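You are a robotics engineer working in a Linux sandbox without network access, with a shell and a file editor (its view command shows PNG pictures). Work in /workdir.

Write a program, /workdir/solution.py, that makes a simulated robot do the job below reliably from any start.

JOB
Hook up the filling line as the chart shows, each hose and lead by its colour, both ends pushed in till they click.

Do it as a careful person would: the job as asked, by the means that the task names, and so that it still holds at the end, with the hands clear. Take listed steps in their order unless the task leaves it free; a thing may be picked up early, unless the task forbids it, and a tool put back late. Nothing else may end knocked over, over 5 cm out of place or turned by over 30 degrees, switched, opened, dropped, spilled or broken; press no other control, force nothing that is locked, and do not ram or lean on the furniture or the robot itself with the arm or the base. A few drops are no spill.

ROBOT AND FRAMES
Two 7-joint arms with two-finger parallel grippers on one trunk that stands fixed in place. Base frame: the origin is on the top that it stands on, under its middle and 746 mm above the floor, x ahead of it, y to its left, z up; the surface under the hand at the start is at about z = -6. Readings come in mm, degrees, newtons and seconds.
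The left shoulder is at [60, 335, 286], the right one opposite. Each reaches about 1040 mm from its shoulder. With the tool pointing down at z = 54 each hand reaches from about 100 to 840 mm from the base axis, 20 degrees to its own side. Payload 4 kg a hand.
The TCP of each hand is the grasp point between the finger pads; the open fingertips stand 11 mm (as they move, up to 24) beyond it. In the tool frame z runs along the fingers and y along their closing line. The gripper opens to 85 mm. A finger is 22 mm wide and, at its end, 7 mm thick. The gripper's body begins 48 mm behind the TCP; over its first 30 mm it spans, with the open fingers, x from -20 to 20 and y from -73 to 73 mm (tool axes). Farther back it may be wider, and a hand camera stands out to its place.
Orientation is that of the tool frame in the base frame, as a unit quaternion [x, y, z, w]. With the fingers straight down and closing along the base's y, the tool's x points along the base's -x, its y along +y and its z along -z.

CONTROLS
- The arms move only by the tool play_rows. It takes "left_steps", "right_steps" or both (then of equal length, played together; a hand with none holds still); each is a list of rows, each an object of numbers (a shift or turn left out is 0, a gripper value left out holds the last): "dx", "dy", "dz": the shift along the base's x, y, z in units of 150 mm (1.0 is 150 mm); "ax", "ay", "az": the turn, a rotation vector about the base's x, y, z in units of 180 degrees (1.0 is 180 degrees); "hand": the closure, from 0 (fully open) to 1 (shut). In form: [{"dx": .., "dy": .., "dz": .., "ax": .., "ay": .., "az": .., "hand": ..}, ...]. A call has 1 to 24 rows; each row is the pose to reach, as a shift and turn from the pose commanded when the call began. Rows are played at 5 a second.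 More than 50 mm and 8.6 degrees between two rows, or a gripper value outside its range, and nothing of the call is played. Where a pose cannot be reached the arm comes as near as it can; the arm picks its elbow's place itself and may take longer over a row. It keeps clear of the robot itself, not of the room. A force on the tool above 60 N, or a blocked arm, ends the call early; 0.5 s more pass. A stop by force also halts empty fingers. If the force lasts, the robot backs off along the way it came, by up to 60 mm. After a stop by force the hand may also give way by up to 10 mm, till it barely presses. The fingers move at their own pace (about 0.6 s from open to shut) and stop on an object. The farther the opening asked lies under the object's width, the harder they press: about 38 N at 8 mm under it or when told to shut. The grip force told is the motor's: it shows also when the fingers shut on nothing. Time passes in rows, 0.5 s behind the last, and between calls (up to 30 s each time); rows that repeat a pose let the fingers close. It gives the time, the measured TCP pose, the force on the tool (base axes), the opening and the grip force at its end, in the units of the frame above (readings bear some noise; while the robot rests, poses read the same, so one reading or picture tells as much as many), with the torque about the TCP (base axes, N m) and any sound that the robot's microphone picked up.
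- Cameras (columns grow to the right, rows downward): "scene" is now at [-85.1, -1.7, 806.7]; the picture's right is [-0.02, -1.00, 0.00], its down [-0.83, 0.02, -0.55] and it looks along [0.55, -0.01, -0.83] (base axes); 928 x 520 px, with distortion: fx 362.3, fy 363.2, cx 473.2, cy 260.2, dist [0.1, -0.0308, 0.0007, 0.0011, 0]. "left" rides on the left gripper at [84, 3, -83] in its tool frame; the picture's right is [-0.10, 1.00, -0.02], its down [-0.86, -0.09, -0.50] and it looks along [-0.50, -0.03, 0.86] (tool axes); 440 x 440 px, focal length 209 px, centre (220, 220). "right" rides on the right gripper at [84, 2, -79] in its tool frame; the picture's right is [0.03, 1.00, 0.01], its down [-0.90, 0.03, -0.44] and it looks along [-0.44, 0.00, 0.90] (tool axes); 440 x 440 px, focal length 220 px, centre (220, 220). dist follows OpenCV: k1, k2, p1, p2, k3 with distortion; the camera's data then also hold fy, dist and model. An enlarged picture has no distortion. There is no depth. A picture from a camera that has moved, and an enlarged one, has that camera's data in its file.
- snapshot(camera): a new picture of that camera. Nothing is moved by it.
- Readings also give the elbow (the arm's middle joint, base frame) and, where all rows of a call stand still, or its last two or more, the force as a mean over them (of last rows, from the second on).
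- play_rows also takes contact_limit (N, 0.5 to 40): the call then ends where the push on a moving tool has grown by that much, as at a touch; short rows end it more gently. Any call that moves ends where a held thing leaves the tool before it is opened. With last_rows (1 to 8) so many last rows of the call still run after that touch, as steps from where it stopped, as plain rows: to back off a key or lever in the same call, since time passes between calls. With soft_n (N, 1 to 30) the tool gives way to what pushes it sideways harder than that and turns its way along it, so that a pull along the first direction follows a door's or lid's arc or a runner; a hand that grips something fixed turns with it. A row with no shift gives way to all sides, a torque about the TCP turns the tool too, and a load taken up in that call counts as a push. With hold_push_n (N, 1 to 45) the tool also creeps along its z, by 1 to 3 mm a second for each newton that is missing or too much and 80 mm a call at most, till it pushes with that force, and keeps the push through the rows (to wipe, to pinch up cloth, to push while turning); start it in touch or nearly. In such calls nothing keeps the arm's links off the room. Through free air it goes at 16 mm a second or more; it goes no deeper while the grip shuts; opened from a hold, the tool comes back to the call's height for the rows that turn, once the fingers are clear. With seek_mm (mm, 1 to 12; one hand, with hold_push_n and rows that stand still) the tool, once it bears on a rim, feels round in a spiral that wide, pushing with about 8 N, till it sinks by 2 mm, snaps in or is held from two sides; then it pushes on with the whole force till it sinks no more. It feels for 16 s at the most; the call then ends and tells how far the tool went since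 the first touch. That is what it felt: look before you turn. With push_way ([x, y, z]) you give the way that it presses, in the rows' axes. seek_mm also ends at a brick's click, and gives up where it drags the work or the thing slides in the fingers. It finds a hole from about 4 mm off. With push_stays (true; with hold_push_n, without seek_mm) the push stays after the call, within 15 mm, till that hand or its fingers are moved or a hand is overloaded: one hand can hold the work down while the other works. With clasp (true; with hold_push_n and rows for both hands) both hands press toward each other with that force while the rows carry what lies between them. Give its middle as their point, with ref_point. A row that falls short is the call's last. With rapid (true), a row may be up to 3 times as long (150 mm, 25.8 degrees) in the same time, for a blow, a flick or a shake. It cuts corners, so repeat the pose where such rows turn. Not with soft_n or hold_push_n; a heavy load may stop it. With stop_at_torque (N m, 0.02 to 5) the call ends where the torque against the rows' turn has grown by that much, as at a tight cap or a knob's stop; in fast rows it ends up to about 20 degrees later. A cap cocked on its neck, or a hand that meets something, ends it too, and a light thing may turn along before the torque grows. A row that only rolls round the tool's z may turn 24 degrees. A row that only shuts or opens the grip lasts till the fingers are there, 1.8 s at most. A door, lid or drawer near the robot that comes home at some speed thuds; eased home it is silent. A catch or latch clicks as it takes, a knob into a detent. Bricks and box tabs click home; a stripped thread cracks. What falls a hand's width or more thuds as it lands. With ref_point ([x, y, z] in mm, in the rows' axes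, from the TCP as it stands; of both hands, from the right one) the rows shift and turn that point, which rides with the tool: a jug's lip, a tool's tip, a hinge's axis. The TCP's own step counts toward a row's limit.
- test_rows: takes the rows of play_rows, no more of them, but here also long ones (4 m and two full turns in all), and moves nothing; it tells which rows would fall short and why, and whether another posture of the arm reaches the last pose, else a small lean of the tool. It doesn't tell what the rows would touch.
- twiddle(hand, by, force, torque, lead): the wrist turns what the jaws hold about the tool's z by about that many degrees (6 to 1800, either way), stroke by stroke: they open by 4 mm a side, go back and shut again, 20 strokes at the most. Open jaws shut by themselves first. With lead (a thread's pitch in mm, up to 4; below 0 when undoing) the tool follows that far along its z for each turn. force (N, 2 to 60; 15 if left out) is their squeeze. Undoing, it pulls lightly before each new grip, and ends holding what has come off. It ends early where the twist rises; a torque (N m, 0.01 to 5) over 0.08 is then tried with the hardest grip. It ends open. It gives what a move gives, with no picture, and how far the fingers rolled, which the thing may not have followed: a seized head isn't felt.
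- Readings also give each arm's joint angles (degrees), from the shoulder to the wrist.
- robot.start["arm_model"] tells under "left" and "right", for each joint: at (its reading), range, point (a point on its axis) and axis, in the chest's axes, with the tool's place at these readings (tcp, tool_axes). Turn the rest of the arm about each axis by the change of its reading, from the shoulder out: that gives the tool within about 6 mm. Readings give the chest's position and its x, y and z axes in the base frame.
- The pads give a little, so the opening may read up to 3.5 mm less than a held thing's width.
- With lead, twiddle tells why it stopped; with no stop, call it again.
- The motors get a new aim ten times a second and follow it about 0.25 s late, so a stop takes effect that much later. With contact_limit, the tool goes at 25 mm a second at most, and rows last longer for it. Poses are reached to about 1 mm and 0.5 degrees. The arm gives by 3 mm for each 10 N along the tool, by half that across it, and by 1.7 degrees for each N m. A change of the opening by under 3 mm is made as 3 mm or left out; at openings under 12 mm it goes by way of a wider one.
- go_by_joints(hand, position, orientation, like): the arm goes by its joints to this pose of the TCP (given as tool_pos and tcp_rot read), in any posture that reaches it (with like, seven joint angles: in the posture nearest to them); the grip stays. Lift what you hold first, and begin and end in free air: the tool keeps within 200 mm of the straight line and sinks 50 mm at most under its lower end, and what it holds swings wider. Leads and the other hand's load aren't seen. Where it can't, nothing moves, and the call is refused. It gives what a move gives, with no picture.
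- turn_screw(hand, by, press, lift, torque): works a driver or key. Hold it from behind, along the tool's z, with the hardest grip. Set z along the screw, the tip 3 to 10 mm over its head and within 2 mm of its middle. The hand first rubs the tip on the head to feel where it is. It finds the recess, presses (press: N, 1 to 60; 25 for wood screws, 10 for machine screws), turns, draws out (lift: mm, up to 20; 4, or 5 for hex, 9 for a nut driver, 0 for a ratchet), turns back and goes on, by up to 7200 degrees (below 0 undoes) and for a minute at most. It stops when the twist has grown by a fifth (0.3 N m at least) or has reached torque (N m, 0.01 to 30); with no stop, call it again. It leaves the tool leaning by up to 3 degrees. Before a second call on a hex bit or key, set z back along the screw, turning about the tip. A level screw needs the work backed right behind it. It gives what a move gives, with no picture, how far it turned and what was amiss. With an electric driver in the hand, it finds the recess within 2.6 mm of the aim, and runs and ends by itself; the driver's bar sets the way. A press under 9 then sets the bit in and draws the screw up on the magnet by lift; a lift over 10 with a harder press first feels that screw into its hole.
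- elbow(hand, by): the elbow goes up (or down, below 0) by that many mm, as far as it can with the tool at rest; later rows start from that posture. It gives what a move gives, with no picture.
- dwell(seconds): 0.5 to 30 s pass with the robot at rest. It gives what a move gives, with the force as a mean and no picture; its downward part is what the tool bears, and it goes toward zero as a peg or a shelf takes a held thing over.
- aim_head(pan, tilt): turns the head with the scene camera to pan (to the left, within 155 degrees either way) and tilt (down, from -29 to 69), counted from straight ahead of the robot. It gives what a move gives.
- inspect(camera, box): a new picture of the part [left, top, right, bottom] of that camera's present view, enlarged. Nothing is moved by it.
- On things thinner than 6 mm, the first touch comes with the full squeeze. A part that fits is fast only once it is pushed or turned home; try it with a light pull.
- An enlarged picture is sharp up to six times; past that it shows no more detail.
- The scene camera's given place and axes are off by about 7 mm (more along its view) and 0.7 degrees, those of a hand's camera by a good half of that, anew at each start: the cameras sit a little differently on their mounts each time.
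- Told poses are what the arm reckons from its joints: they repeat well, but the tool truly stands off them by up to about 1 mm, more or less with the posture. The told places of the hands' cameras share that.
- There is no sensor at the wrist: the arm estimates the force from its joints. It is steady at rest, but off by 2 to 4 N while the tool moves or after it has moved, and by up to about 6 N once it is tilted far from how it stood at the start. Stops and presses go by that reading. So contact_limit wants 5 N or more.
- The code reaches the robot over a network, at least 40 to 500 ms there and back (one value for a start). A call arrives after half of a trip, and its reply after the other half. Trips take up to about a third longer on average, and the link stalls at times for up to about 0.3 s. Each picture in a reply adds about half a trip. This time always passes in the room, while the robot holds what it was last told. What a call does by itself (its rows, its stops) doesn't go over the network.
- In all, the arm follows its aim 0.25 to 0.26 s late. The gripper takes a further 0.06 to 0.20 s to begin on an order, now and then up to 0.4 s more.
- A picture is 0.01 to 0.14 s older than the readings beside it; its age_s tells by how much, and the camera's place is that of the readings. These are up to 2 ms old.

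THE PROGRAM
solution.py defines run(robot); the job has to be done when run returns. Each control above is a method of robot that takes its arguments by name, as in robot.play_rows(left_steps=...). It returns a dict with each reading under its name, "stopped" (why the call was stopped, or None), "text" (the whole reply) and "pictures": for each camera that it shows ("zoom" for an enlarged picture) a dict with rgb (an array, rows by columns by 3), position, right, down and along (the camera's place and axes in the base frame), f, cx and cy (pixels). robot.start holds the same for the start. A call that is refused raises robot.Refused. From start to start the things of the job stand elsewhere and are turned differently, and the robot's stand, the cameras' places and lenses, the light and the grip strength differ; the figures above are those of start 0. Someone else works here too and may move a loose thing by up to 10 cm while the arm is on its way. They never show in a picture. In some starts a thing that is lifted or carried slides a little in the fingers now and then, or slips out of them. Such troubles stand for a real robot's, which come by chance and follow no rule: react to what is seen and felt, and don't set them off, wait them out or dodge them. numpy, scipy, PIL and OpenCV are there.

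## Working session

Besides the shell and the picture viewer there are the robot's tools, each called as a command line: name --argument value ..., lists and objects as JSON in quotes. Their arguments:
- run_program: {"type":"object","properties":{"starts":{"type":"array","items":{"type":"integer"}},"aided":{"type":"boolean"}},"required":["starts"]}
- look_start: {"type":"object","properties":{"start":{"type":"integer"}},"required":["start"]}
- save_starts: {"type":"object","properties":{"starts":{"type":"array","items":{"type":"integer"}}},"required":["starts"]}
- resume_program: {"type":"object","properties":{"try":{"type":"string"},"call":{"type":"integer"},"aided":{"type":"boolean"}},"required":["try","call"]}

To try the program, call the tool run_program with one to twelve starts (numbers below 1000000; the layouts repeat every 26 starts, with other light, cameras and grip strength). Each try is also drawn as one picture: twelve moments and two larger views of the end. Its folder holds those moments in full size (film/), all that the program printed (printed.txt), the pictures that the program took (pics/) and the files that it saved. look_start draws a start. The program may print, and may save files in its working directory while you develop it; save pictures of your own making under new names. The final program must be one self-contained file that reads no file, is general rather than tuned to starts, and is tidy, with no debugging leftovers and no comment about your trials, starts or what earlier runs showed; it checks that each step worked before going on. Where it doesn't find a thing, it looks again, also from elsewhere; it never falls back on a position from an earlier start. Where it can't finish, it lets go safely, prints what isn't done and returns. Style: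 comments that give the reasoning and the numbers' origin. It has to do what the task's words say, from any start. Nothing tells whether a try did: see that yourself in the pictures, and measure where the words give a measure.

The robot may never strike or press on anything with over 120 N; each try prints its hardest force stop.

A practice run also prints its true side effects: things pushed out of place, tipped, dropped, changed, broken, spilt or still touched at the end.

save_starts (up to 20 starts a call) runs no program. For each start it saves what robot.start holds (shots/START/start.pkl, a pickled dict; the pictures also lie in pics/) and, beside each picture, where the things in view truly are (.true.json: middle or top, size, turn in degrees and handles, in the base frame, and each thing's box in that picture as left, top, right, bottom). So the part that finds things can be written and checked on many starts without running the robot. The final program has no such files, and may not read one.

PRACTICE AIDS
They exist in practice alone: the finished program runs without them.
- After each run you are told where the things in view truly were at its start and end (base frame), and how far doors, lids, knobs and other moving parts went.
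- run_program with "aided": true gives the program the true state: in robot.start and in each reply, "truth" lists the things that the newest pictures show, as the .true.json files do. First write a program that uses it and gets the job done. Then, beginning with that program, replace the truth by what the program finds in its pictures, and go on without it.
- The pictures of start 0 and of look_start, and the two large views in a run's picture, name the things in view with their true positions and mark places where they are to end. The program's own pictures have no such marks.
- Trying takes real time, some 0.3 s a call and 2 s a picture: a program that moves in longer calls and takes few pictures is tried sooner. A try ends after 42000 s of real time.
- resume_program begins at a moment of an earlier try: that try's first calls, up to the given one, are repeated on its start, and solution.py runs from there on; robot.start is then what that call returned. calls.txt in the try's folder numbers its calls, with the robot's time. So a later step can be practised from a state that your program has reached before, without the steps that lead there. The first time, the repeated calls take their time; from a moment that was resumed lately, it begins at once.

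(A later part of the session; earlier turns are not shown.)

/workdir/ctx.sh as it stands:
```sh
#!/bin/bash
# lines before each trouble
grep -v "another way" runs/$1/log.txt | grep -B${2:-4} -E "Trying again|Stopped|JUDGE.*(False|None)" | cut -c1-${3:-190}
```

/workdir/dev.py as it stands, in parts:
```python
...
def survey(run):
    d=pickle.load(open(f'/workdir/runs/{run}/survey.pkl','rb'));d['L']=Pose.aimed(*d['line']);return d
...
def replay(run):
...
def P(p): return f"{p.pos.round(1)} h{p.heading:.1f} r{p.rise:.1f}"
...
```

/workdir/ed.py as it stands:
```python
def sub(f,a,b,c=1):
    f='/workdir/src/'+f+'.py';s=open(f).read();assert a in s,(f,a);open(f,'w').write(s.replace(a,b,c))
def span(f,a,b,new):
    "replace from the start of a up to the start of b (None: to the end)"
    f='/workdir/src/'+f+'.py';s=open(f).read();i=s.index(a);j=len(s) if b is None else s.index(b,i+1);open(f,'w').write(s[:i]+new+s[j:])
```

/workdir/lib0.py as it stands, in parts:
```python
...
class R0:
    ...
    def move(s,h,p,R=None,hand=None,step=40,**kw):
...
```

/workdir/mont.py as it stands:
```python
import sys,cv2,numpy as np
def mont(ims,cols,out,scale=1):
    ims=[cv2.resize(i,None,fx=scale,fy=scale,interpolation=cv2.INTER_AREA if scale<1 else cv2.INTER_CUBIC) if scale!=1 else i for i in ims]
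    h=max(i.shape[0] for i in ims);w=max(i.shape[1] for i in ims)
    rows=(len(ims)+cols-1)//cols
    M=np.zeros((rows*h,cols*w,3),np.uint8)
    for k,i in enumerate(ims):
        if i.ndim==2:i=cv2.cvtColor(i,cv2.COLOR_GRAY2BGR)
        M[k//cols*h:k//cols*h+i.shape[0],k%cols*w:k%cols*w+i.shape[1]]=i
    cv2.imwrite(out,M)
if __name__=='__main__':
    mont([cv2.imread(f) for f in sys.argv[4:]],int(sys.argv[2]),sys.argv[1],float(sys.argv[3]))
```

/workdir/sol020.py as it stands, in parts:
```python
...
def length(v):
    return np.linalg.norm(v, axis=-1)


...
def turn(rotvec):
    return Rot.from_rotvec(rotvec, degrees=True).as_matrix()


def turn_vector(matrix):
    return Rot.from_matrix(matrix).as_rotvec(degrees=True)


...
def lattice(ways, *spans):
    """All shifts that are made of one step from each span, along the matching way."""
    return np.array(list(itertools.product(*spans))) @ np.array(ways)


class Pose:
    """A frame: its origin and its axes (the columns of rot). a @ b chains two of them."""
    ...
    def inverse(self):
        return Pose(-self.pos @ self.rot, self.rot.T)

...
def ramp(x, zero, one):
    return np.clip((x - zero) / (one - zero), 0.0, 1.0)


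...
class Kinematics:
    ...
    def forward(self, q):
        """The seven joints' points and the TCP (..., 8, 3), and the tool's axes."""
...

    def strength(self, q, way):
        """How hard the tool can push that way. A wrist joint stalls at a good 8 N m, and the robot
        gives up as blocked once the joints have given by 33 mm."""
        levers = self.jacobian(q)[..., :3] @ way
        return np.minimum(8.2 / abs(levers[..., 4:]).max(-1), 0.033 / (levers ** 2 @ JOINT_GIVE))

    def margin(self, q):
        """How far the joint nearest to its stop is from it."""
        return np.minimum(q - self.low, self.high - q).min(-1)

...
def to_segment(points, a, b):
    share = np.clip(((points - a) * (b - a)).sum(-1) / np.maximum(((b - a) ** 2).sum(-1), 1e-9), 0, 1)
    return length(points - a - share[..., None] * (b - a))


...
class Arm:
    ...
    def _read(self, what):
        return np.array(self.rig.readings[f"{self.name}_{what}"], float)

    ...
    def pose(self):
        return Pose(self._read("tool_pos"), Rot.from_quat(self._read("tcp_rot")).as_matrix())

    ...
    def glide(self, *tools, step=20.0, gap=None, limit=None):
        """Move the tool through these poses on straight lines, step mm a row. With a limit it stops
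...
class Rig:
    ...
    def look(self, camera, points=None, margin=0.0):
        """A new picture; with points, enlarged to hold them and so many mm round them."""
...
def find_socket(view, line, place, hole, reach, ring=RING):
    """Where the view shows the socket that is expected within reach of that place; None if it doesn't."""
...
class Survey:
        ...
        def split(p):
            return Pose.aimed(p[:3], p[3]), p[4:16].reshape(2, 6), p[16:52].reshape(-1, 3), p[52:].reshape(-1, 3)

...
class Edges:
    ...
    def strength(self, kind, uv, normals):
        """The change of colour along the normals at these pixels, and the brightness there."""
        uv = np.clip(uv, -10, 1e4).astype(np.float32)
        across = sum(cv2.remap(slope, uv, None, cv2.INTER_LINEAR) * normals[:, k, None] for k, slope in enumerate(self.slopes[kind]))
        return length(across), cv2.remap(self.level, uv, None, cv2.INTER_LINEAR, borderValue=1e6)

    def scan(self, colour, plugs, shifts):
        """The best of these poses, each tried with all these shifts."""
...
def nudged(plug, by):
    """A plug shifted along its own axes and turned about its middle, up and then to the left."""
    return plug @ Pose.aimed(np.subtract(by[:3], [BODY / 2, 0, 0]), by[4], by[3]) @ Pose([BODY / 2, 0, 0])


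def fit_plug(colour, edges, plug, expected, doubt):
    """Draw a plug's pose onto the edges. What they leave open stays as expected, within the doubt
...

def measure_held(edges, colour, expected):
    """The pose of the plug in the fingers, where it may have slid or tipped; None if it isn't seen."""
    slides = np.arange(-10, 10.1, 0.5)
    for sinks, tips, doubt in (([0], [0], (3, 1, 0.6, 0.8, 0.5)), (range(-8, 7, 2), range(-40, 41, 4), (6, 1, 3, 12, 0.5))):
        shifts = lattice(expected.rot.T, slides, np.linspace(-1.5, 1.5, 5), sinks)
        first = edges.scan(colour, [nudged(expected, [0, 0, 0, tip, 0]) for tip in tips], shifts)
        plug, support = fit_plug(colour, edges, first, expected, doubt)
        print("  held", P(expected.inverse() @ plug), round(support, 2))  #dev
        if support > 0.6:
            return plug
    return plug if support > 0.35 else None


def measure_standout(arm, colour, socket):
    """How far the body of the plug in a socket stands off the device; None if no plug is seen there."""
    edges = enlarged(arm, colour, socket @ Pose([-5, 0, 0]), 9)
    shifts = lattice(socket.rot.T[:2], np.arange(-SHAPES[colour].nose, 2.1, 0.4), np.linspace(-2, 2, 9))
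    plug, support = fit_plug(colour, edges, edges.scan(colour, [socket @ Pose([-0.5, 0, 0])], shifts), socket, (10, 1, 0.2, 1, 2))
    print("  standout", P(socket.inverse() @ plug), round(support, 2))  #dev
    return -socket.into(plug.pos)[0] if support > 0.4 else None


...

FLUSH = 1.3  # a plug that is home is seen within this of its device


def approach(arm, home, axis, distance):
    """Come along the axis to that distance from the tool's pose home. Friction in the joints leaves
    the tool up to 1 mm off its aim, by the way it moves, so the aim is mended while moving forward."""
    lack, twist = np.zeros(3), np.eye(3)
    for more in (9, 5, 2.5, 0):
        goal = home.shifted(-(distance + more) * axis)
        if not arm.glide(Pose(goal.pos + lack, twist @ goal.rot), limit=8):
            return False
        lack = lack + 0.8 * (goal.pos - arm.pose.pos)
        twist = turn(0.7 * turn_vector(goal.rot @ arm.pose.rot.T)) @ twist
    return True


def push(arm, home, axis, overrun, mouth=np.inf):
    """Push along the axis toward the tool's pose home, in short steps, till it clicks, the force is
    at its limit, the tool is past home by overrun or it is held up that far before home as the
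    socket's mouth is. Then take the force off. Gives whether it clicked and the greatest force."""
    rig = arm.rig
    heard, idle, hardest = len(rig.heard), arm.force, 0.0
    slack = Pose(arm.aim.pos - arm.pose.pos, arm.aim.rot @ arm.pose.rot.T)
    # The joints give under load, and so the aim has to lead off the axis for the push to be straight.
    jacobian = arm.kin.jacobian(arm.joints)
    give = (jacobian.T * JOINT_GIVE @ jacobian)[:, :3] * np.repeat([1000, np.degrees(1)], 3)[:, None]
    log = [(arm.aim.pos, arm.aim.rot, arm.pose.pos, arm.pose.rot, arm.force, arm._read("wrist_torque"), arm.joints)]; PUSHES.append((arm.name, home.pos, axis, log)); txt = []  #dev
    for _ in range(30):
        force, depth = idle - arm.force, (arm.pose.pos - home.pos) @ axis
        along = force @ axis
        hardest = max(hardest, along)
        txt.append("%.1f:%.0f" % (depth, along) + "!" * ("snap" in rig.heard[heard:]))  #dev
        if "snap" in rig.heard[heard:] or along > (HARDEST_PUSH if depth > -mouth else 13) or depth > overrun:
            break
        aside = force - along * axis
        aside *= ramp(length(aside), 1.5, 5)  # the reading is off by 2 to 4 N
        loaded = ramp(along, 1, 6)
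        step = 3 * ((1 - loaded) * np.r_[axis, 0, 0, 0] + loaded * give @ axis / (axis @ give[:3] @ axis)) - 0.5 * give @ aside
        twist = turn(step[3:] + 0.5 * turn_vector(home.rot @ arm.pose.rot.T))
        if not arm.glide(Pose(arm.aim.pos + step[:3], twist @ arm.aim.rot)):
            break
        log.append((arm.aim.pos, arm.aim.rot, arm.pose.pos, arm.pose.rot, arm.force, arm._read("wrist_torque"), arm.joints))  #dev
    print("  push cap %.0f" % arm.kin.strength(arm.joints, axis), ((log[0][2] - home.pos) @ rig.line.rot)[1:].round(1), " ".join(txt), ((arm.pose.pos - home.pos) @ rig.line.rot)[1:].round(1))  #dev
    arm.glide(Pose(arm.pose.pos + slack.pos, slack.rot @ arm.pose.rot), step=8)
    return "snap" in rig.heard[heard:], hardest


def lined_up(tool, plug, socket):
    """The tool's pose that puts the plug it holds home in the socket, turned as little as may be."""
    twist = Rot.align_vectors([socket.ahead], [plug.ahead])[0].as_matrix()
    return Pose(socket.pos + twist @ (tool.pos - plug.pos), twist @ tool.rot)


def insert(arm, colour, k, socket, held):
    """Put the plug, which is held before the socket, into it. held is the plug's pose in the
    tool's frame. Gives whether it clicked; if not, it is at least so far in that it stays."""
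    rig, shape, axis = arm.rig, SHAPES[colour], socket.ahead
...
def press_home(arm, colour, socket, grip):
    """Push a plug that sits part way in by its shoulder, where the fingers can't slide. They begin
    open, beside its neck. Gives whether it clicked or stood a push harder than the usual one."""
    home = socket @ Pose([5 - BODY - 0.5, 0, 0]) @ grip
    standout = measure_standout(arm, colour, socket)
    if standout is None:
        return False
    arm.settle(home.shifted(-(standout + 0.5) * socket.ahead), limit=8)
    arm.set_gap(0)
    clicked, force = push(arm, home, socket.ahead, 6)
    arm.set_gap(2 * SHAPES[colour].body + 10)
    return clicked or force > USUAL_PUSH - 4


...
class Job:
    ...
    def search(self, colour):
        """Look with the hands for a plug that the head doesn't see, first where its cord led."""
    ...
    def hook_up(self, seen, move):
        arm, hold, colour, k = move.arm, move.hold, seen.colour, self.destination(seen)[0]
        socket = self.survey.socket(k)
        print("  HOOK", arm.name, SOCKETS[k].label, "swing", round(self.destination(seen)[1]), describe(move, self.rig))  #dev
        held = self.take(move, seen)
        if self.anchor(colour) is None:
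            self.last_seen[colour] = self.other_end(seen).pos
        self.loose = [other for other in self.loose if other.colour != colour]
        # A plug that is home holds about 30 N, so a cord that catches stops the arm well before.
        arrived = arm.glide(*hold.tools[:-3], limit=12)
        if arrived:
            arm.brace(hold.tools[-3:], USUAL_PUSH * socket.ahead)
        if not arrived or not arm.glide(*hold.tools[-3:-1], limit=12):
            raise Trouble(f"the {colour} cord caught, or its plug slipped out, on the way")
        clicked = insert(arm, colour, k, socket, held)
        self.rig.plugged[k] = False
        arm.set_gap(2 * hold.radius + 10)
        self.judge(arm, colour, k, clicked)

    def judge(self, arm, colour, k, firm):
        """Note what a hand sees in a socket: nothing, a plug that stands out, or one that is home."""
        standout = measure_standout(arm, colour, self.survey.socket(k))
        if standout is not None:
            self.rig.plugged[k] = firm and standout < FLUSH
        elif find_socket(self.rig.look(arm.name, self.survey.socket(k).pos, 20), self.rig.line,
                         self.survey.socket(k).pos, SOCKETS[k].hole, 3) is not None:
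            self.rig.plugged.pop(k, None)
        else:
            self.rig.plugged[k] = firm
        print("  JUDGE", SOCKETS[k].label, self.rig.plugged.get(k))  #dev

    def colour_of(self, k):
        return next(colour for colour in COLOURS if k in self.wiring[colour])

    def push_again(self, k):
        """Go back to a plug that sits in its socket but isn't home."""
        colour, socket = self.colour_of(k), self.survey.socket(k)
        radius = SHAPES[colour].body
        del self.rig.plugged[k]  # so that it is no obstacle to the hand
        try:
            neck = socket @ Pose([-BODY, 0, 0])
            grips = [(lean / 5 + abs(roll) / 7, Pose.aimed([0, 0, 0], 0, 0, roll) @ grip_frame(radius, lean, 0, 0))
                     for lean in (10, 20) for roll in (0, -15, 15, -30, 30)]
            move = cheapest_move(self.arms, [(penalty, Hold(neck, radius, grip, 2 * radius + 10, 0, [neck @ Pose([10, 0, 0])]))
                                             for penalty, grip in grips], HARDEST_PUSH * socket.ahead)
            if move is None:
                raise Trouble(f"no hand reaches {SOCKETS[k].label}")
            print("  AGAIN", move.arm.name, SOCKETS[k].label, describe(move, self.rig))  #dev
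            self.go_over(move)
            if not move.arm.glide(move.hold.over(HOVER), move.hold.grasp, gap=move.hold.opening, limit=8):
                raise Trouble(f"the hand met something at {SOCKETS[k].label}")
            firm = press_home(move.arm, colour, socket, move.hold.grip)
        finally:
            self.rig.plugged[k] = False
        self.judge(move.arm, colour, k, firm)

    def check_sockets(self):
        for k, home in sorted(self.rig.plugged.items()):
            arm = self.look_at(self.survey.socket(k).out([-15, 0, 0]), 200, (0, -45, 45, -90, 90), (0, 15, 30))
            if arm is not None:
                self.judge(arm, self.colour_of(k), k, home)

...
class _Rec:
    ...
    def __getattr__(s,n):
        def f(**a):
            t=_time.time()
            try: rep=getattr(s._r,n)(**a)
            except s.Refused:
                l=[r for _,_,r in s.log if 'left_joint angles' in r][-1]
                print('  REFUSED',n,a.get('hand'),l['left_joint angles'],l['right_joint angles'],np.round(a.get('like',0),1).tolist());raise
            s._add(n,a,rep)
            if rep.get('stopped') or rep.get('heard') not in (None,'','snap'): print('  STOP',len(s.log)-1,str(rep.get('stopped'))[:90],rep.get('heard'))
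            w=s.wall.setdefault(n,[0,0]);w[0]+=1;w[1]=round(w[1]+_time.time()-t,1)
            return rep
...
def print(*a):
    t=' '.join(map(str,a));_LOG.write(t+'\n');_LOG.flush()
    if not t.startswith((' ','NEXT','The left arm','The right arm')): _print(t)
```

resume_program --try "020_start10" --call 554

```text
start 10: the program ran to its end; ended at 855 s after 6 calls; force stops 0; side effects: red hose a is still touched; red hose is still touched; picture: runs/022_start10/film.png
truly, at the start (base frame, mm): red hose middle [864.0, -134.0, 0.0]; red coupler middle [979.0, -159.0, 3.0], turned 83.0 degrees; red coupler middle [753.0, -87.0, 3.0], turned -119.0 degrees; yellow hose middle [673.0, 127.0, 0.0]; yellow coupler middle [788.0, 125.0, 3.0], turned 90.0 degrees; yellow coupler middle [558.0, 131.0, 3.0], turned -92.0 degrees; blue hose middle [840.0, 61.0, -1.0]; blue coupler middle [983.0, -41.0, 3.0], turned -139.0 degrees; blue coupler middle [671.0, 91.0, 3.0], turned 96.0 degrees; green hose middle [293.0, 78.0, -1.0]; green coupler middle [460.0, 72.0, 3.0], turned 111.0 degrees; green coupler middle [178.0, 189.0, 3.0], turned -156.0 degrees; white lead middle [483.0, -63.0, -2.0]; white plug middle [659.0, -100.0, 2.0], turned -134.0 degrees; white plug middle [315.0, -141.0, 2.0], turned 127.0 degrees; black lead middle [361.0, -57.0, -2.0]
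truly, at the end (base frame, mm): red hose middle [848.0, -65.0, 23.0]; red coupler middle [862.0, -182.0, 41.0], turned 0.0 degrees; red coupler middle [799.0, 41.0, 4.0], turned -169.0 degrees; yellow hose middle [684.0, -114.0, 35.0]; yellow coupler middle [712.0, -178.0, 41.0], turned -3.0 degrees; yellow coupler middle [642.0, -177.0, 40.0], turned 2.0 degrees; blue hose middle [488.0, -92.0, 28.0]; blue coupler middle [597.0, -176.0, 41.0], turned -13.0 degrees; blue coupler middle [387.0, -172.0, 41.0], turned 0.0 degrees; green hose middle [453.0, -91.0, 32.0]; green coupler middle [552.0, -175.0, 41.0], turned -2.0 degrees; green coupler middle [342.0, -171.0, 41.0], turned -1.0 degrees; white lead middle [383.0, -86.0, 19.0]; white plug middle [502.0, -174.0, 41.0], turned 179.0 degrees; white plug middle [272.0, -170.0, 41.0], turned 177.0 degrees; black lead middle [332.0, -82.0, 19.0]
s 840.9 [853.6, -145.8, 55.9] [0.701, 0.659, 0.124, 0.243] [-0.6, 2.0, 0.6] [0.17, -0.14, 0.07] None None
36 844.7 [853.5, -147.6, 56.7] [0.699, 0.661, 0.124, 0.244] [0.5, 21.0, 0.1] [0.21, -0.18, 0.23] None None
back 845.6 [853.7, -147.5, 56.7] [0.701, 0.659, 0.121, 0.244] [-0.9, 1.6, 0.3] [-0.15, -0.2, 0.09] None None
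42 849.4 [854.1, -149.9, 56.1] [0.699, 0.66, 0.122, 0.245] [-0.6, 18.1, 1.0] [0.38, -0.08, 0.38] snap None
back 850.4 [854.3, -149.8, 56.1] [0.701, 0.658, 0.122, 0.245] [-1.4, -1.3, 0.6] [0.03, -0.13, 0.23] None None
48 854.2 [854.2, -150.1, 55.6] [0.7, 0.66, 0.122, 0.245] [-0.7, 18.3, -0.3] [0.16, 0.0, 0.14] None None
back 855.1 [854.3, -150.0, 55.6] [0.701, 0.659, 0.12, 0.244] [-0.8, -0.7, 0.1] [-0.07, 0.01, -0.08] None None
```

```bash
cd /workdir
python3 - <<'E'
from ed import *
span('j_plug','FLUSH = 1.3','def approach','')
span('j_plug','def push(','def lined_up','''def push(arm, home, axis, overrun, mouth=np.inf):
    """Push along the axis toward the tool's pose home, in short steps, till it clicks, the force is
    at its limit, the tool is past home by overrun or it is held up that far before home as the
    socket's mouth is. Then take the force off. Gives whether it clicked and the greatest force."""
    rig = arm.rig
    heard, idle, hardest, surge = len(rig.heard), arm.force, 0.0, 0.0
    slack = Pose(arm.aim.pos - arm.pose.pos, arm.aim.rot @ arm.pose.rot.T)
    # The joints give under load, and so the aim has to lead off the axis for the push to be straight.
    jacobian = arm.kin.jacobian(arm.joints)
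    give = (jacobian.T * JOINT_GIVE @ jacobian)[:, :3] * np.repeat([1000, np.degrees(1)], 3)[:, None]
    log = [(arm.aim.pos, arm.aim.rot, arm.pose.pos, arm.pose.rot, arm.force, arm._read("wrist_torque"), arm.joints)]; PUSHES.append((arm.name, home.pos, axis, log)); txt = []  #dev

    def ahead(step):
        return Pose(arm.aim.pos + step[:3], turn(step[3:]) @ arm.aim.rot)

    for _ in range(30):
        force, depth = idle - arm.force, (arm.pose.pos - home.pos) @ axis
        along = force @ axis
        hardest = max(hardest, along + surge)
        txt.append("%.1f:%.0f" % (depth, along) + ("+%.0f" % surge) * bool(surge) + "!" * ("snap" in rig.heard[heard:]))  #dev
        if "snap" in rig.heard[heard:] or along + surge > (HARDEST_PUSH if depth > -mouth else 13) or depth > overrun:
            break
        if length(arm.aim.pos - arm.pose.pos) < 28:
            aside = force - along * axis
            aside *= ramp(length(aside), 1.5, 5)  # the reading is off by 2 to 4 N
            loaded = ramp(along, 1, 6)
            step = 3 * ((1 - loaded) * np.r_[axis, 0, 0, 0] + loaded * give @ axis / (axis @ give[:3] @ axis)) - 0.5 * give @ aside
            step[3:] += 0.5 * turn_vector(home.rot @ arm.pose.rot.T)
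            stroke = [ahead(step)]
        else:
            # Stretched far, the arm is too soft to hold more at rest: with its aim 35 mm ahead it
            # counts as blocked. The rest of the force is given as a stroke that swells and ebbs.
            surge += 5
            stroke = [ahead(surge * give @ axis)] * 4 + [arm.aim]
        if not arm.glide(*stroke, step=5):
            break
        log.append((arm.aim.pos, arm.aim.rot, arm.pose.pos, arm.pose.rot, arm.force, arm._read("wrist_torque"), arm.joints))  #dev
    print("  push cap %.0f" % arm.kin.strength(arm.joints, axis), ((log[0][2] - home.pos) @ rig.line.rot)[1:].round(1), " ".join(txt), ((arm.pose.pos - home.pos) @ rig.line.rot)[1:].round(1))  #dev
    arm.glide(Pose(arm.pose.pos + slack.pos, slack.rot @ arm.pose.rot), step=8)
    return "snap" in rig.heard[heard:], min(hardest, arm.kin.strength(arm.joints, axis) + 3)


''')
span('d_kin','    def strength','    def margin','''    def strength(self, q, way):
        """How hard the tool can push that way: a wrist joint stalls at a good 8 N m."""
        return 8.2 / abs(self.jacobian(q)[..., 4:, :3] @ way).max(-1)

''')
sub('j_plug','''Gives whether it clicked or stood a push harder than the usual one."""''','''Gives the force that it is known to have borne: the hardest if it clicked."""''')
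sub('j_plug','''    if standout is None:
        return False
    arm.settle''','''    if standout is None:
        return 0.0
    arm.settle''')
sub('j_plug','    return clicked or force > USUAL_PUSH - 4','    return HARDEST_PUSH if clicked else force')
span('k_job','    def judge','    def colour_of','''    def judge(self, arm, colour, k, force):
        """Note what a hand sees in a socket after a push with that force: nothing, a plug that stands
        out, or one that is home. Short of its click it stands out by 3 mm, and the camera errs by
        up to 2, so the picture counts for more the weaker the push was."""
        socket = self.survey.socket(k)
        firm, standout = force > USUAL_PUSH - 4, measure_standout(arm, colour, socket)
        if standout is not None:
            self.rig.plugged[k] = firm and standout < (2.5 if force > HARDEST_PUSH - 4 else 1.3)
        elif find_socket(self.rig.look(arm.name, socket.pos, 20), self.rig.line, socket.pos, SOCKETS[k].hole, 3) is not None:
            self.rig.plugged.pop(k, None)
        else:
            self.rig.plugged[k] = firm
        print("  JUDGE", SOCKETS[k].label, self.rig.plugged.get(k))  #dev

''')
sub('k_job','self.judge(arm, colour, k, clicked)','self.judge(arm, colour, k, HARDEST_PUSH if clicked else 0.0)')
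sub('k_job','firm = press_home(','force = press_home(')
sub('k_job','self.judge(move.arm, colour, k, firm)','self.judge(move.arm, colour, k, force)')
sub('k_job','self.judge(arm, self.colour_of(k), k, home)','self.judge(arm, self.colour_of(k), k, HARDEST_PUSH if home else 0.0)')
span('h_fit','def measure_held','def measure_standout','''def measure_held(edges, colour, expected):
    """The pose of the plug in the fingers, where it may have slid or tipped; None if it isn't seen.
    It is taken to have tipped only if that fits clearly better."""
    best, least = None, 0.35
    for sinks, tips, doubt in (([0], [0], (3, 1, 0.6, 0.8, 0.5)), (range(-8, 7, 2), range(-40, 41, 4), (6, 1, 3, 12, 0.5))):
        shifts = lattice(expected.rot.T, np.arange(-10, 10.1, 0.5), np.linspace(-1.5, 1.5, 5), sinks)
        first = edges.scan(colour, [nudged(expected, [0, 0, 0, tip, 0]) for tip in tips], shifts)
        plug, support = fit_plug(colour, edges, first, expected, doubt)
        print("  held", P(expected.inverse() @ plug), round(support, 2))  #dev
        if support > least:
            best, least = plug, support + 0.15
        if support > 0.7:
            break
    return best


''')
E
grep -h "^  held" runs/02*_start*/log.txt runs/018*/log.txt | awk '{print $NF}' | sort -n | head -20 | tr '\n' ' '; ./ctx.sh 020_start4 6; ./ctx.sh 020_start11 6;./ctx.sh 020_start22 4; ./ctx.sh 020_start14 4; ./ctx.sh 020_start0 4
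```

```text
0.18 0.31 0.32 0.33 0.36 0.42 0.49 0.51 0.51 0.53 0.54 0.54 0.56 0.58 0.58 0.59 0.59 0.6 0.62 0.62   lying red [862.5  97.8   1.6] h19.9 r-2.8 2.8 0.99
  HOOK left URN OUT swing -104 at [-175.   52.    8.] h104 lean 30 roll -8 endroll 15 open 22 slide 30 cost 27.5 to [-70.  -0.]
  lying red [862.1  97.9   0.3] h19.9 r-2.0 1.5 0.99
  took left gap 15.9 grip 41.9 off [-0.5  -0.02  0.44]
  held [-2.6 -0.1 -0.2] h0.0 r0.2 0.18
  held [ 3.1  0.3 -3.6] h0.0 r-28.3 0.42
Trying again, since the red plug is no longer properly in the fingers.
  STOP 92 stopped in row 3 (left hand): the force on the tool changed by as much as was asked; the c None
NEXT red [(27, [-187.0, 36.0], 'left')] call 98
  lying red [841.5  99.2   1.7] h1.7 r-0.8 2.9 1.0
  HOOK left URN OUT swing -86 at [-178.   31.    8.] h86 lean 30 roll 0 endroll 15 open 22 slide 44 cost 16.2 to [-70.  -0.]
  lying red [840.8  99.1   0.5] h1.9 r-0.2 1.7 0.99
  took left gap 7.5 grip 41.7 off [-0.38  0.09  0.27]
Trying again, since the fingers did not close on the red cord alone.
NEXT red [(17, [-189.0, 7.0], 'left')] call 114
  lying red [812.1  98.3   1.7] h-6.7 r-0.8 2.9 0.99
  HOOK left URN OUT swing -77 at [-180.    1.    8.] h77 lean 30 roll 0 endroll 15 open 22 slide 54 cost 22.5 to [-70.  -0.]
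  lying red [812.2  98.5   0.5] h-6.7 r-0.4 1.6 0.98
  took left gap 7.5 grip 41.5 off [ 0.5  -0.72  0.94]
Trying again, since the fingers did not close on the red cord alone.
--
  HOOK left URN OUT swing -82 at [-190.  -26.   13.] h82 lean 30 roll 0 endroll 15 open 22 slide 26 cost 14.4 to [-70.  -0.]
  lying red [787.  105.4   3.5] h-2.0 r2.0 4.6 0.67
  took left gap 15.9 grip 42.2 off [0.   0.01 0.5 ]
  held [-6.8  0.4 -0.2] h-0.2 r0.4 0.54
  held [-7.4  0.7  5. ] h0.3 r9.9 0.96
  hole None
Trying again, since the red plug has turned too far in the fingers.
--
  lying white [ 189.5 -104.9    0.4] h-136.9 r-3.7 2.6 0.87
  took right gap 14.1 grip 41.9 off [-0.01 -0.22  0.09]
  held [-0.1  0.2  0.9] h-0.3 r0.9 0.86
  hole [ 0.   -0.04 -0.48]
  push cap 31 [-0.2  0.4] -16.6:0 -14.1:-0 -11.8:2 -10.3:5 -7.6:5 -6.4:9 -5.4:11 -4.3:13 -1.3:12! [-0.3  0.5]
  standout [-1.4 -0.2  0.6] h0.5 r1.5 1.0
  JUDGE SWITCH START False
  HOOK left PUMP START swing -58 at [ -76. -332.   12.] h58 lean 10 roll 0 endroll 0 open 26 slide 0 cost 2.0 to [-120. -360.]
  lying white [ 413.8 -225.1   -0.2] h58.4 r-2.5 3.1 0.88
  took left gap 14.0 grip 46.9 off [-0.55 -0.08  0.43]
  held [-0.5  0.1 -0.3] h0.2 r-0.4 0.58
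  held [0.9 0.2 7.2] h0.1 r22.6 0.49
  hole [ 0.    0.53 -0.43]
Trying again, since the white plug has turned too far in the fingers.
--
  lying white [ 383.  -244.5    0.9] h37.0 r-3.1 4.2 0.88
  HOOK left PUMP START swing -37 at [-106. -349.    7.] h37 lean 10 roll 0 endroll 0 open 20 slide 8 cost 4.0 to [-120. -360.]
  lying white [ 382.8 -244.6   -0.5] h37.0 r-2.4 2.8 0.9
  took left gap 14.0 grip 47.0 off [-0.09  0.19 -0.08]
  held [-1.2  0.  -0.3] h0.3 r-0.4 0.56
  held [10.2  0.   6.2] h0.1 r5.3 0.32
Trying again, since the white plug is no longer properly in the fingers.
NEXT white [(13, [-107.0, -357.0], 'left')] call 134
  lying white [ 382.1 -245.3    0.7] h35.1 r-3.4 4.0 0.88
  HOOK left PUMP START swing -35 at [-106. -350.    7.] h35 lean 10 roll 0 endroll 0 open 26 slide 0 cost 1.5 to [-120. -360.]
  lying white [ 382.  -245.7   -0.7] h35.2 r-2.4 2.6 0.91
Trying again, since a finger came down on something beside the white cord.
--
  lying white [ 294.9 -203.     1.5] h37.7 r-4.4 4.8 0.87
  HOOK left PUMP START swing -37 at [-195. -308.   12.] h37 lean 10 roll 0 endroll 0 open 26 slide 0 cost 1.6 to [-120. -360.]
  lying white [ 294.3 -203.    -0.1] h37.6 r-3.0 3.2 0.87
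  took left gap 14.0 grip 46.8 off [0.17 0.11 0.23]
  held [-0.7  0.2 -0.3] h0.2 r-0.5 0.53
  held [10.9  0.3  6.5] h0.1 r6.7 0.33
Trying again, since the white plug is no longer properly in the fingers.
--
  JUDGE NOZZLES A True
NEXT blue [(6, [-287.0, -261.0], 'left')] call 572
  REFUSED go_by_joints left [18.5, -6.4, 3.5, 72.0, -123.8, -58.7, -51.5] [-147.2, 25.0, -159.0, 72.0, -153.9, -104.6, -58.1] [41.8, 11.2, 10.9, 72.6, -87.6, -14.7, -34.7]
  REFUSED go_by_joints left [18.5, -6.4, 3.5, 72.0, -123.8, -58.7, -51.5] [-147.2, 25.0, -159.0, 72.0, -153.9, -104.6, -58.1] [37.1, 10.5, 11.0, 72.9, -93.5, -18.4, -34.5]
  REFUSED go_by_joints left [18.5, -6.4, 3.5, 72.0, -123.8, -58.7, -51.5] [-147.2, 25.0, -159.0, 72.0, -153.9, -104.6, -58.1] [28.8, 7.0, 7.8, 74.2, -103.3, -30.9, -42.8]
  REFUSED go_by_joints left [18.5, -6.4, 3.5, 72.0, -123.8, -58.7, -51.5] [-147.2, 25.0, -159.0, 72.0, -153.9, -104.6, -58.1] [37.4, 9.6, 9.1, 77.0, -89.2, -20.7, -38.6]
Trying again, since the left arm finds no clear way.
  REFUSED go_by_joints left [6.2, -5.8, 6.7, 72.1, -126.0, -58.4, 29.3] [0.3, -24.0, 0.2, 72.0, 0.0, 103.1, 61.2] [14.7, 12.1, 16.0, 72.4, -93.3, -14.0, 12.6]
  REFUSED go_by_joints left [6.2, -5.8, 6.7, 72.1, -126.0, -58.4, 29.3] [0.3, -24.0, 0.2, 72.0, 0.0, 103.1, 61.2] [13.2, 7.4, 13.7, 72.0, -98.6, -20.5, 12.6]
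  REFUSED go_by_joints left [6.2, -5.8, 6.7, 72.1, -126.0, -58.4, 29.3] [0.3, -24.0, 0.2, 72.0, 0.0, 103.1, 61.2] [9.8, 7.7, 12.1, 74.3, -107.1, -30.3, 22.1]
  REFUSED go_by_joints left [6.2, -5.8, 6.7, 72.1, -126.0, -58.4, 29.3] [0.3, -24.0, 0.2, 72.0, 0.0, 103.1, 61.2] [4.8, 9.3, 17.2, 72.6, -90.9, -12.0, 19.7]
Trying again, since the left arm finds no clear way.
  STOP 329 stopped in row 1 (left hand): the arm was blocked; the commanded pose is now the measured  None
  push cap 40 [-0.6  0.5] -14.0:0 -11.5:-0 -9.2:-2 -6.6:1 -5.9:5 -5.1:8 -3.1:8 -2.9:12 -2.4:15 -2.2:19 -1.7:20 -0.7:21 -0.4:24 -0.3:27 -0.3:30 1.5:30 1.5:34 1.5:35 1.5:37 [-0.2 -0.3]
  standout [ 2.5  0.1 -0.1] h-0.1 r-0.7 0.92
  standout [ 2.  -0.1 -0.1] h-1.1 r-0.7 0.62
  JUDGE FILTER OUT False
--
  held [-0.6  0.6  0.8] h-0.2 r0.7 0.94
  hole [-0.    0.12 -0.61]
  push cap 55 [0.3 0.7] -17.4:0 -14.0:2 -11.9:2 -10.6:5 -7.5:6 -7.0:9 -6.1:14 -5.1:18 -2.4:15! [-0.3  0.6]
  standout [-2.   0.1  0.5] h0.3 r1.1 0.98
  JUDGE SWITCH START False
```

```bash
cd /workdir && cat > ts.py <<'E'
import glob,re,sys,numpy as np,collections
D=collections.defaultdict(list);E=collections.defaultdict(list)
for f in sum([glob.glob(f'runs/{a}*/log.txt') for a in sys.argv[1:]],[]):
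    L=open(f).read().splitlines()
    for i,l in enumerate(L):
        if l.startswith('  JUDGE') and L[i-1].startswith('  standout'):
            name=' '.join(l.split()[1:-1]);x=float(re.search(r'\[\s*([-\d.]+)',L[i-1]).group(1))
            if '!' in L[i-2]: D[name].append(x)
            elif L[i-2].startswith('  JUDGE'): E[name].append(x)
for k in D: print(f'{k:14s} after click {np.mean(D[k]):5.1f} sd {np.std(D[k]):.1f} min {min(D[k]):.1f} n{len(D[k])}   check {np.mean(E[k]):5.1f} sd {np.std(E[k]):.1f} min {min(E[k]):.1f}')
E
python3 ts.py 018 020
```

```text
URN OUT        after click   0.4 sd 0.6 min -0.7 n9   check  -0.4 sd 1.3 min -2.5
FILTER IN      after click   0.5 sd 0.6 min -0.4 n10   check   0.5 sd 0.6 min -0.5
SWITCH START   after click  -0.2 sd 1.0 min -2.0 n10   check  -0.4 sd 0.7 min -1.4
PUMP START     after click  -0.1 sd 0.5 min -0.9 n9   check  -0.1 sd 0.6 min -1.5
PUMP POWER     after click   0.2 sd 0.7 min -1.2 n10   check   0.0 sd 0.5 min -0.7
BATTERY POWER  after click   0.1 sd 0.9 min -1.7 n10   check  -0.3 sd 0.9 min -1.6
PUMP IN        after click   0.4 sd 0.4 min -0.6 n10   check   0.3 sd 0.4 min -0.5
FILTER OUT     after click   0.4 sd 1.0 min -1.3 n10   check   0.4 sd 0.5 min -0.6
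NOZZLES A      after click   0.2 sd 0.6 min -0.6 n10   check   0.1 sd 0.5 min -0.7
PUMP A         after click   0.3 sd 0.5 min -0.7 n10   check   0.2 sd 0.4 min -0.3
PUMP B         after click   0.4 sd 0.6 min -0.5 n10   check   0.3 sd 0.3 min -0.3
NOZZLES B      after click   0.3 sd 0.6 min -0.5 n10   check   0.1 sd 0.6 min -1.0
```

```bash
cd /workdir && grep -h "another way" runs/0[12]*/log.txt | sort | uniq -c | cut -c1-400; cat > tr.py <<'E'
from dev import *
import re
rig,_,_=replay('020_start10')
def feat(h,a,b):
    k=rig.arms[h].kin;pa,ra=k.forward(a);pb,rb=k.forward(b);return pa[7],pb[7],rb[:,2]
print('refused')
for f in glob.glob('runs/0[12]*/log.txt'):
    for l in open(f):
        if 'REFUSED go_by' in l:
            h=l.split()[2];ls=[eval(x) for x in re.findall(r'\[[^\]]*\]',l)];a=ls[0 if h=='left' else 1];b=ls[2]
            print(f[5:16],h,np.round(a),np.round(b),*[x.round(0 if i<2 else 2) for i,x in enumerate(feat(h,a,b))])
ok=[]
for f in glob.glob('runs/020*/log.pkl'):
    log=pickle.load(open(f,'rb'));last=log[0][2]
    for n,a,r in log[1:]:
        if n=='go_by_joints': h=a['hand'];ok.append((h,np.array(last[h+'_joint angles']),np.array(a['like']),np.array(r[h+'_joint angles'])))
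        if 'left_joint angles' in r: last=r
print(len(ok))
hi=sorted(ok,key=lambda o:-feat(*o[:3])[1][2])[:14]
for h,a,b,c in hi: print(h,a.round(),b.round(),abs(c-b).max().round(),*[x.round(0 if i<2 else 2) for i,x in enumerate(feat(h,a,b))])
E
python3 tr.py
```

```text
     24 The left arm tries another way: it found no way there; nothing moved
      3 The right arm tries another way: it found no way there; nothing moved
refused
020_start11 left [  18.   -6.    4.   72. -124.  -59.  -52.] [ 42.  11.  11.  73. -88. -15. -35.] [550. 429. 765.] [683.  24. 773.] [ 0.95 -0.28  0.13]
020_start11 left [  18.   -6.    4.   72. -124.  -59.  -52.] [ 37.  10.  11.  73. -94. -18. -34.] [550. 429. 765.] [707. 100. 769.] [ 0.98 -0.14  0.1 ]
020_start11 left [  18.   -6.    4.   72. -124.  -59.  -52.] [  29.    7.    8.   74. -103.  -31.  -43.] [550. 429. 765.] [701. 240. 759.] [0.99 0.15 0.02]
020_start11 left [  18.   -6.    4.   72. -124.  -59.  -52.] [ 37.  10.   9.  77. -89. -21. -39.] [550. 429. 765.] [698.  94. 742.] [ 0.99 -0.14  0.07]
020_start11 left [  19.   -6.    3.   72. -123.  -59.  -39.] [ 42.  11.  11.  73. -87. -15. -26.] [550. 427. 765.] [682.  22. 773.] [ 0.95 -0.29  0.13]
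020_start11 left [  19.   -6.    3.   72. -123.  -59.  -39.] [ 37.  10.  11.  73. -93. -18. -26.] [550. 427. 765.] [706.  98. 766.] [ 0.98 -0.14  0.1 ]
020_start11 left [  19.   -6.    3.   72. -123.  -59.  -39.] [  29.    7.    8.   75. -103.  -31.  -32.] [550. 427. 765.] [701. 235. 757.] [0.99 0.15 0.02]
020_start4/ left [  4.  -2. -10.  66. 130. -55.  67.] [  5.  20. -22.  60. 102.  -7.  55.] [494.  19. 779.] [736.  35. 811.] [ 0.84 -0.51  0.2 ]
020_start14 left [   4.   -2.   -3.   64.  -38.   65. -118.] [  6.  20.  -9.  57. -75.  27. -89.] [519. 103. 715.] [733.  46. 789.] [ 0.76 -0.64  0.11]
020_start14 left [   4.   -2.   -3.   64.  -38.   65. -118.] [  6.  19.  -6.  58. -74.  30. -90.] [519. 103. 715.] [735.  66. 780.] [ 0.77 -0.63  0.08]
020_start14 left [   6.   -6.    7.   72. -126.  -58.   29.] [ 15.  12.  16.  72. -93. -14.  13.] [516. 552. 751.] [759. 388. 760.] [0.96 0.25 0.1 ]
020_start14 left [   6.   -6.    7.   72. -126.  -58.   29.] [ 13.   7.  14.  72. -99. -20.  13.] [516. 552. 751.] [711. 425. 804.] [0.93 0.35 0.13]
020_start14 left [   6.   -6.    7.   72. -126.  -58.   29.] [  10.    8.   12.   74. -107.  -30.   22.] [516. 552. 751.] [694. 490. 744.] [ 0.86  0.52 -0.01]
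020_start14 left [   6.   -6.    7.   72. -126.  -58.   29.] [  5.   9.  17.  73. -91. -12.  20.] [516. 552. 751.] [715. 511. 794.] [0.9  0.4  0.15]
020_start14 left [   4.   -6.    4.   72. -126.  -58.   16.] [ 15.  12.  16.  73. -93. -14.   4.] [516. 548. 752.] [758. 382. 759.] [0.96 0.24 0.1 ]
020_start14 left [   4.   -6.    4.   72. -126.  -58.   16.] [ 12.   7.  12.  72. -99. -20.   3.] [516. 548. 752.] [711. 424. 800.] [0.93 0.34 0.13]
020_start14 left [   4.   -6.    4.   72. -126.  -58.   16.] [  11.    6.   12.   75. -108.  -30.    9.] [516. 548. 752.] [683. 484. 751.] [ 0.87  0.5  -0.01]
812
left [  2.  -5.  -5.  61. 128. -63.  84.] [  7.  14.  -7.  52.  97. -23.  60.] 1.0 [467.  58. 813.] [669.  83. 936.] [ 0.75 -0.56  0.35]
left [   4.   -2.   -3.   64.  -38.   65. -118.] [  9.  13.  -6.  57. -69.  32. -95.] 3.0 [519. 103. 715.] [652.  24. 844.] [ 0.7  -0.7   0.13]
left [  4.  -2. -10.  66. 130. -55.  67.] [  5.  10. -19.  62. 115. -27.  58.] 0.0 [494.  19. 779.] [608. -22. 835.] [ 0.66 -0.74  0.12]
left [  19.   -6.    3.   72. -123.  -59.  -39.] [ 37.   5.   8.  72. -95. -25. -29.] 1.0 [550. 427. 765.] [659. 133. 829.] [ 0.98 -0.07  0.17]
left [   1.  -24.    0.   72.  158. -103.  109.] [  4.  -5.  -3.  62. 128. -63.  84.] 2.0 [259. 217. 626.] [466.  58. 813.] [ 0.59 -0.78 -0.21]
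left [   4.   -6.    4.   72. -126.  -58.   16.] [  13.    5.   12.   72. -100.  -24.    7.] 1.0 [516. 548. 752.] [692. 430. 812.] [0.91 0.38 0.13]
left [  7.  13.  -9.  57. -68.  31. -95.] [  14.   27.  -10.   50. -100.   -1.  -72.] 9.0 [653.  24. 844.] [809.  57. 801.] [ 0.91 -0.35  0.22]
left [  6.  10. -19.  62. 115. -28.  58.] [  6.  22. -28.  59. 100.  -0.  49.] 2.0 [607. -23. 835.] [739.   2. 798.] [ 0.84 -0.5   0.19]
left [   0.  -24.    0.   72.  158. -103.   79.] [  2.  -2. -11.  66. 130. -55.  67.] 2.0 [257. 216. 626.] [494.  20. 778.] [ 0.58 -0.78 -0.22]
left [  6.  14.  -8.  52.  97. -22.  61.] [ 10.  33. -10.  41.  67.  18.  36.] 0.0 [670.  83. 935.] [876. 196. 771.] [ 0.99 -0.02  0.13]
left [   1.  -24.    0.   72. -158. -103.  -69.] [  21.   -7.    6.   72. -123.  -59.  -52.] 3.0 [257. 443. 626.] [550. 429. 765.] [ 0.83  0.51 -0.22]
left [   1.  -24.   -0.   72. -157. -103.  -52.] [  21.   -6.    5.   72. -122.  -59.  -39.] 3.0 [257. 442. 626.] [550. 427. 765.] [ 0.83  0.51 -0.22]
left [   2.  -24.    0.   72. -157. -103.   28.] [   9.   -6.    8.   73. -125.  -59.   16.] 5.0 [258. 442. 626.] [516. 548. 752.] [ 0.68  0.69 -0.25]
left [   1.  -24.    0.   72. -157. -103.   45.] [   8.   -6.    8.   72. -125.  -59.   29.] 2.0 [258. 443. 626.] [515. 552. 752.] [ 0.67  0.69 -0.25]
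```

```bash
cd /workdir && cat > tr2.py <<'E'
from dev import *
import re
rig,_,_=replay('020_start10')
def feat(h,a,b):
    a=np.array(a);b=np.array(b);k=rig.arms[h].kin;z=lambda q:k.forward(q)[0][...,7,2]
    low=min(z(a),z(b));d=b-a;t=np.linspace(0,abs(d).max(),30)[:,None]
    q=a+np.sign(d)*np.minimum(t,abs(d))
    lin=np.linspace(a,b,30);P=k.forward(lin)[0][:,7]
    return np.round([low-z(np.r_[b[:4],a[4:]]),low-z(q).min(),low-z(lin).min(),to_segment(P,P[0],P[-1]).max()])
print('refused')
for f in glob.glob('runs/0[12]*/log.txt'):
    for l in open(f):
        if 'REFUSED go_by' in l:
            h=l.split()[2];ls=[eval(x) for x in re.findall(r'\[[^\]]*\]',l)];a=ls[0 if h=='left' else 1];b=ls[2]
            print(feat(h,a,b),end=' ')
ok=[]
for f in glob.glob('runs/020*/log.pkl')+glob.glob('runs/018*/log.pkl'):
    log=pickle.load(open(f,'rb'));last=log[0][2]
    for n,a,r in log[1:]:
        if n=='go_by_joints': h=a['hand'];ok.append((h,np.array(last[h+'_joint angles']),np.array(a['like']),np.array(r[h+'_joint angles']),r['t']-last['t']))
        if 'left_joint angles' in r: last=r
F=np.array([feat(*o[:3]) for o in ok]);print();print(np.sort(F,0)[-12:].T)
# wrist flips among accepted
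for o in ok:
    if o[1][5]*o[2][5]<0 or abs(o[2][5])<32 and abs(o[2][1])<22: print(o[0],o[1].round(),o[2].round(),abs(o[3]-o[2]).max().round(),round(o[4],1))
E
python3 tr2.py | head -60
```

```text
refused
[152.  52.   0.  65.] [148.  53.   0.  50.] [124.  46.   0.  23.] [153.  66.   0.  50.] [148.  49.   0.  64.] [147.  52.   0.  50.] [122.  45.   0.  23.] [126.   4.   0.  47.] [137.   1.   0.  36.] [141.  10.   0.  34.] [147.  47.   0.  48.] [105.  26.   0.  34.] [121.  42.   0.  18.] [123.  34.   0.  45.] [149.  49.   0.  49.] [108.  29.   0.  33.] [121.  51.   0.  18.] 
[[143. 144. 146. 147. 148. 152. 153. 158. 159. 159. 167. 170.]
 [ 84.  85.  85.  86.  87.  91. 102. 104. 105. 115. 116. 119.]
 [ 11.  11.  12.  12.  12.  12.  14.  14.  16.  17.  19.  34.]
 [ 75.  75.  75.  75.  80.  86.  87.  87.  89.  92.  94. 107.]]
right [-115.  -42. -126.  118. -111.    6. -121.] [-122.  -33. -153.  108. -164.  -39.  -92.] 3.0 3.6
left [ 12.  -5. -15.  78. -32.  63.  95.] [ 20.  14. -33.  85. -65.  23.  66.] 2.0 2.9
left [ 21.  13. -32.  85. -66.  24.  67.] [ 29.  33. -49.  92. -97. -16.  36.] 1.0 2.9
left [  19.   -6.    3.   72. -123.  -59.  -39.] [ 37.   5.   8.  72. -95. -25. -29.] 1.0 3.3
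left [ 36.   5.   7.  72. -94. -25. -29.] [ 56.  16.  13.  72. -66.   9. -19.] 2.0 2.6
left [  8.  -6.  -2.  80.  47.  54. 126.] [ 21.  12.   0.  88.  95.   4. 106.] 2.0 3.2
left [ 19.  13.  -2.  88.  96.   5. 105.] [ 31.  31.  -0.  95. 142. -45.  86.] 0.0 3.2
left [ 31.  70.  20.  26.  88. -17. -32.] [ 31.  67.  -4.  30.  58.  26. -83.] 2.0 3.4
right [33. 55. 25. 67. 35. 11. 15.] [ 45.  62.  53.  66.  73. -30.   8.] 3.0 2.8
left [ 19.  59. -22.  54.  84.  26. -25.] [ 25.  58.  -2.  54. 120. -13.  -0.] 5.0 2.7
right [ 44.  66.  33.  36. 108. -26. 137.] [ 46.  67.  29.  37.  62.  20. 120.] 2.0 3.2
right [ 71.  35.  47. 110.  31.   7.  32.] [ 56.  53.  63.  87.  65. -27.  27.] 3.0 2.5
left [  8.  -8.  -2.  84.  46.  56. 127.] [ 19.   7.  -0.  97.  92.   9. 107.] 3.0 3.6
left [ 19.   7.  -0.  97.  89.   9. 110.] [ 29.  22.  -0. 110. 138. -38.  87.] 1.0 3.4
left [  4.  -2. -10.  66. 130. -55.  67.] [  5.  10. -19.  62. 115. -27.  58.] 0.0 2.9
left [  8.  -8.  -2.  84.  45.  56. 125.] [ 22.   8.  -0.  96.  92.   9. 106.] 3.0 3.2
left [ 20.   8.  -2.  96.  95.  10. 103.] [ 33.  23.  -0. 108. 138. -38.  86.] 0.0 3.1
left [  6.  -5. -19.  80. 133. -57.  51.] [ 13.  15. -38.  88. 108. -11.  37.] 3.0 3.0
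left [ 15.  15. -35.  88. 105. -12.  39.] [ 19.  35. -57.  96.  83.  34.  23.] 2.0 3.0
left [  13.   76.  -23.   21.  -43.   25. -114.] [ 11.  78. -47.  22. -75. -15. -76.] 2.0 2.8
right [ 28.  28. -14. 130. 124.  18.  38.] [ 39.  21.  20. 122. 146. -21.  43.] 1.0 2.8
right [95. -2. 35. 76.  6. 31. 95.] [109.  29.  82.  80.  58.  -8. -19.] 56.0 8.1
left [ 12.  -3. -14.  72. -33.  61.  95.] [ 21.  17. -29.  72. -67.  19.  69.] 1.0 3.0
left [ 21.  17. -30.  72. -66.  19.  68.] [  33.   38.  -44.   72. -101.  -23.   42.] 1.0 2.9
right [  8.  73. -96. 115.   0.   7.  90.] [  9.  71. -97. 116. -39. -21.  59.] 6.0 2.7
left [  8.  -9.  -1.  85.  45.  56. 127.] [ 21.   7.  -0.  98.  91.   9. 108.] 3.0 3.1
left [ 19.   7.  -2.  98.  89.  10. 110.] [ 31.  22.  -0. 111. 137. -37.  89.] 1.0 3.2
left [  2.  -5.  -5.  61. 128. -63.  84.] [  7.  14.  -7.  52.  97. -23.  60.] 1.0 2.8
left [  6.  14.  -8.  52.  97. -22.  61.] [ 10.  33. -10.  41.  67.  18.  36.] 0.0 3.0
left [  7.  13.  -9.  57. -68.  31. -95.] [  14.   27.  -10.   50. -100.   -1.  -72.] 9.0 2.5
left [   4.   -6.    4.   72. -126.  -58.   16.] [  13.    5.   12.   72. -100.  -24.    7.] 1.0 3.1
left [  12.    6.   10.   72. -100.  -25.    7.] [ 21.  17.  19.  72. -74.  10.  -2.] 2.0 2.7
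left [ 77.  43.  26. 101. 104.   2.  34.] [ 71.  39.  38.  97. 145. -35.  17.] 1.0 2.8
right [-16.  -8. -32. 106.  34.  64. 115.] [-36.   8. -68. 141.  68.  23.  89.] 2.0 2.9
left [  6. -10.  -6.  80. 123. -66. -43.] [ 19.   4.  -8.  87.  83. -25. -42.] 6.0 2.9
left [ 14.   4. -14.  87.  84. -25. -42.] [ 30.  18. -11.  95.  42.  15. -40.] 2.0 2.9
left [ 24.  24. -38.  67. -62.  17.  73.] [ 33.  48. -59.  64. -91. -27.  51.] 1.0 3.0
left [ 59.  38.   3. 111. 125.  14.  26.] [ 62.  32.  29. 103. 150. -31.  24.] 1.0 3.1
left [ 18.  -9.   2.  73. 124. -61. 100.] [ 34.   5.   5.  72.  78. -15.  74.] 2.0 3.6
left [ 33.   5.   4.  71.  80. -15.  73.] [50. 18.  7. 70. 33. 32. 48.] 1.0 3.9
left [72. 63. -0. 50. 47. 31. 45.] [ 69.  57.   9.  56.  97. -13.  53.] 0.0 3.2
left [ 16.  -8.  -2.  75. 124. -63.  38.] [ 39.   9.  -6.  80.  80. -15.  26.] 2.0 3.5
left [ 38.   9.  -8.  80.  80. -15.  27.] [57. 23. -3. 84. 42. 25. 22.] 2.0 3.0
left [ 15.  -2. -14.  71. -32.  64.  91.] [ 23.  20. -32.  71. -65.  23.  67.] 1.0 2.9
left [ 22.  20. -33.  71. -64.  23.  67.] [ 33.  41. -49.  70. -98. -18.  43.] 0.0 2.9
left [ 67.  40.  10. 104. 117.  10.  27.] [ 65.  35.  27.  98. 156. -32.  11.] 3.0 2.7
right [  9. -10.  -2. 100.   8.  68. 141.] [ 21.   3.  -3. 129.  17.  31. 142.] 6.0 2.6
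right [ -7.  23. -27. 132. 122.   8.  60.] [  4.  19.  -0. 125. 151. -20.  56.] 2.0 2.2
left [  9.  -3.  -8.  84. 138. -68. -53.] [ 26.  18. -11.  96. 113. -30. -53.] 2.0 3.4
left [ 25.  18. -13.  96. 114. -30. -53.] [ 41.  39. -17. 108.  88.   7. -52.] 1.0 2.6
right [-18.  -3. -15.  86. 130. -55.  81.] [-45.  17. -38. 101.  94.  -5.  78.] 3.0 3.2
right [-42.  16. -35. 101.  95.  -6.  77.] [-57.  29. -53. 110.  77.  26.  74.] 1.0 2.4
left [ 15.  -2. -12.  69. -27.  65.  91.] [ 23.  19. -27.  66. -55.  26.  75.] 1.0 2.8
left [ 23.  19. -27.  66. -55.  25.  75.] [ 34.  41. -40.  62. -83. -14.  60.] 1.0 2.7
```

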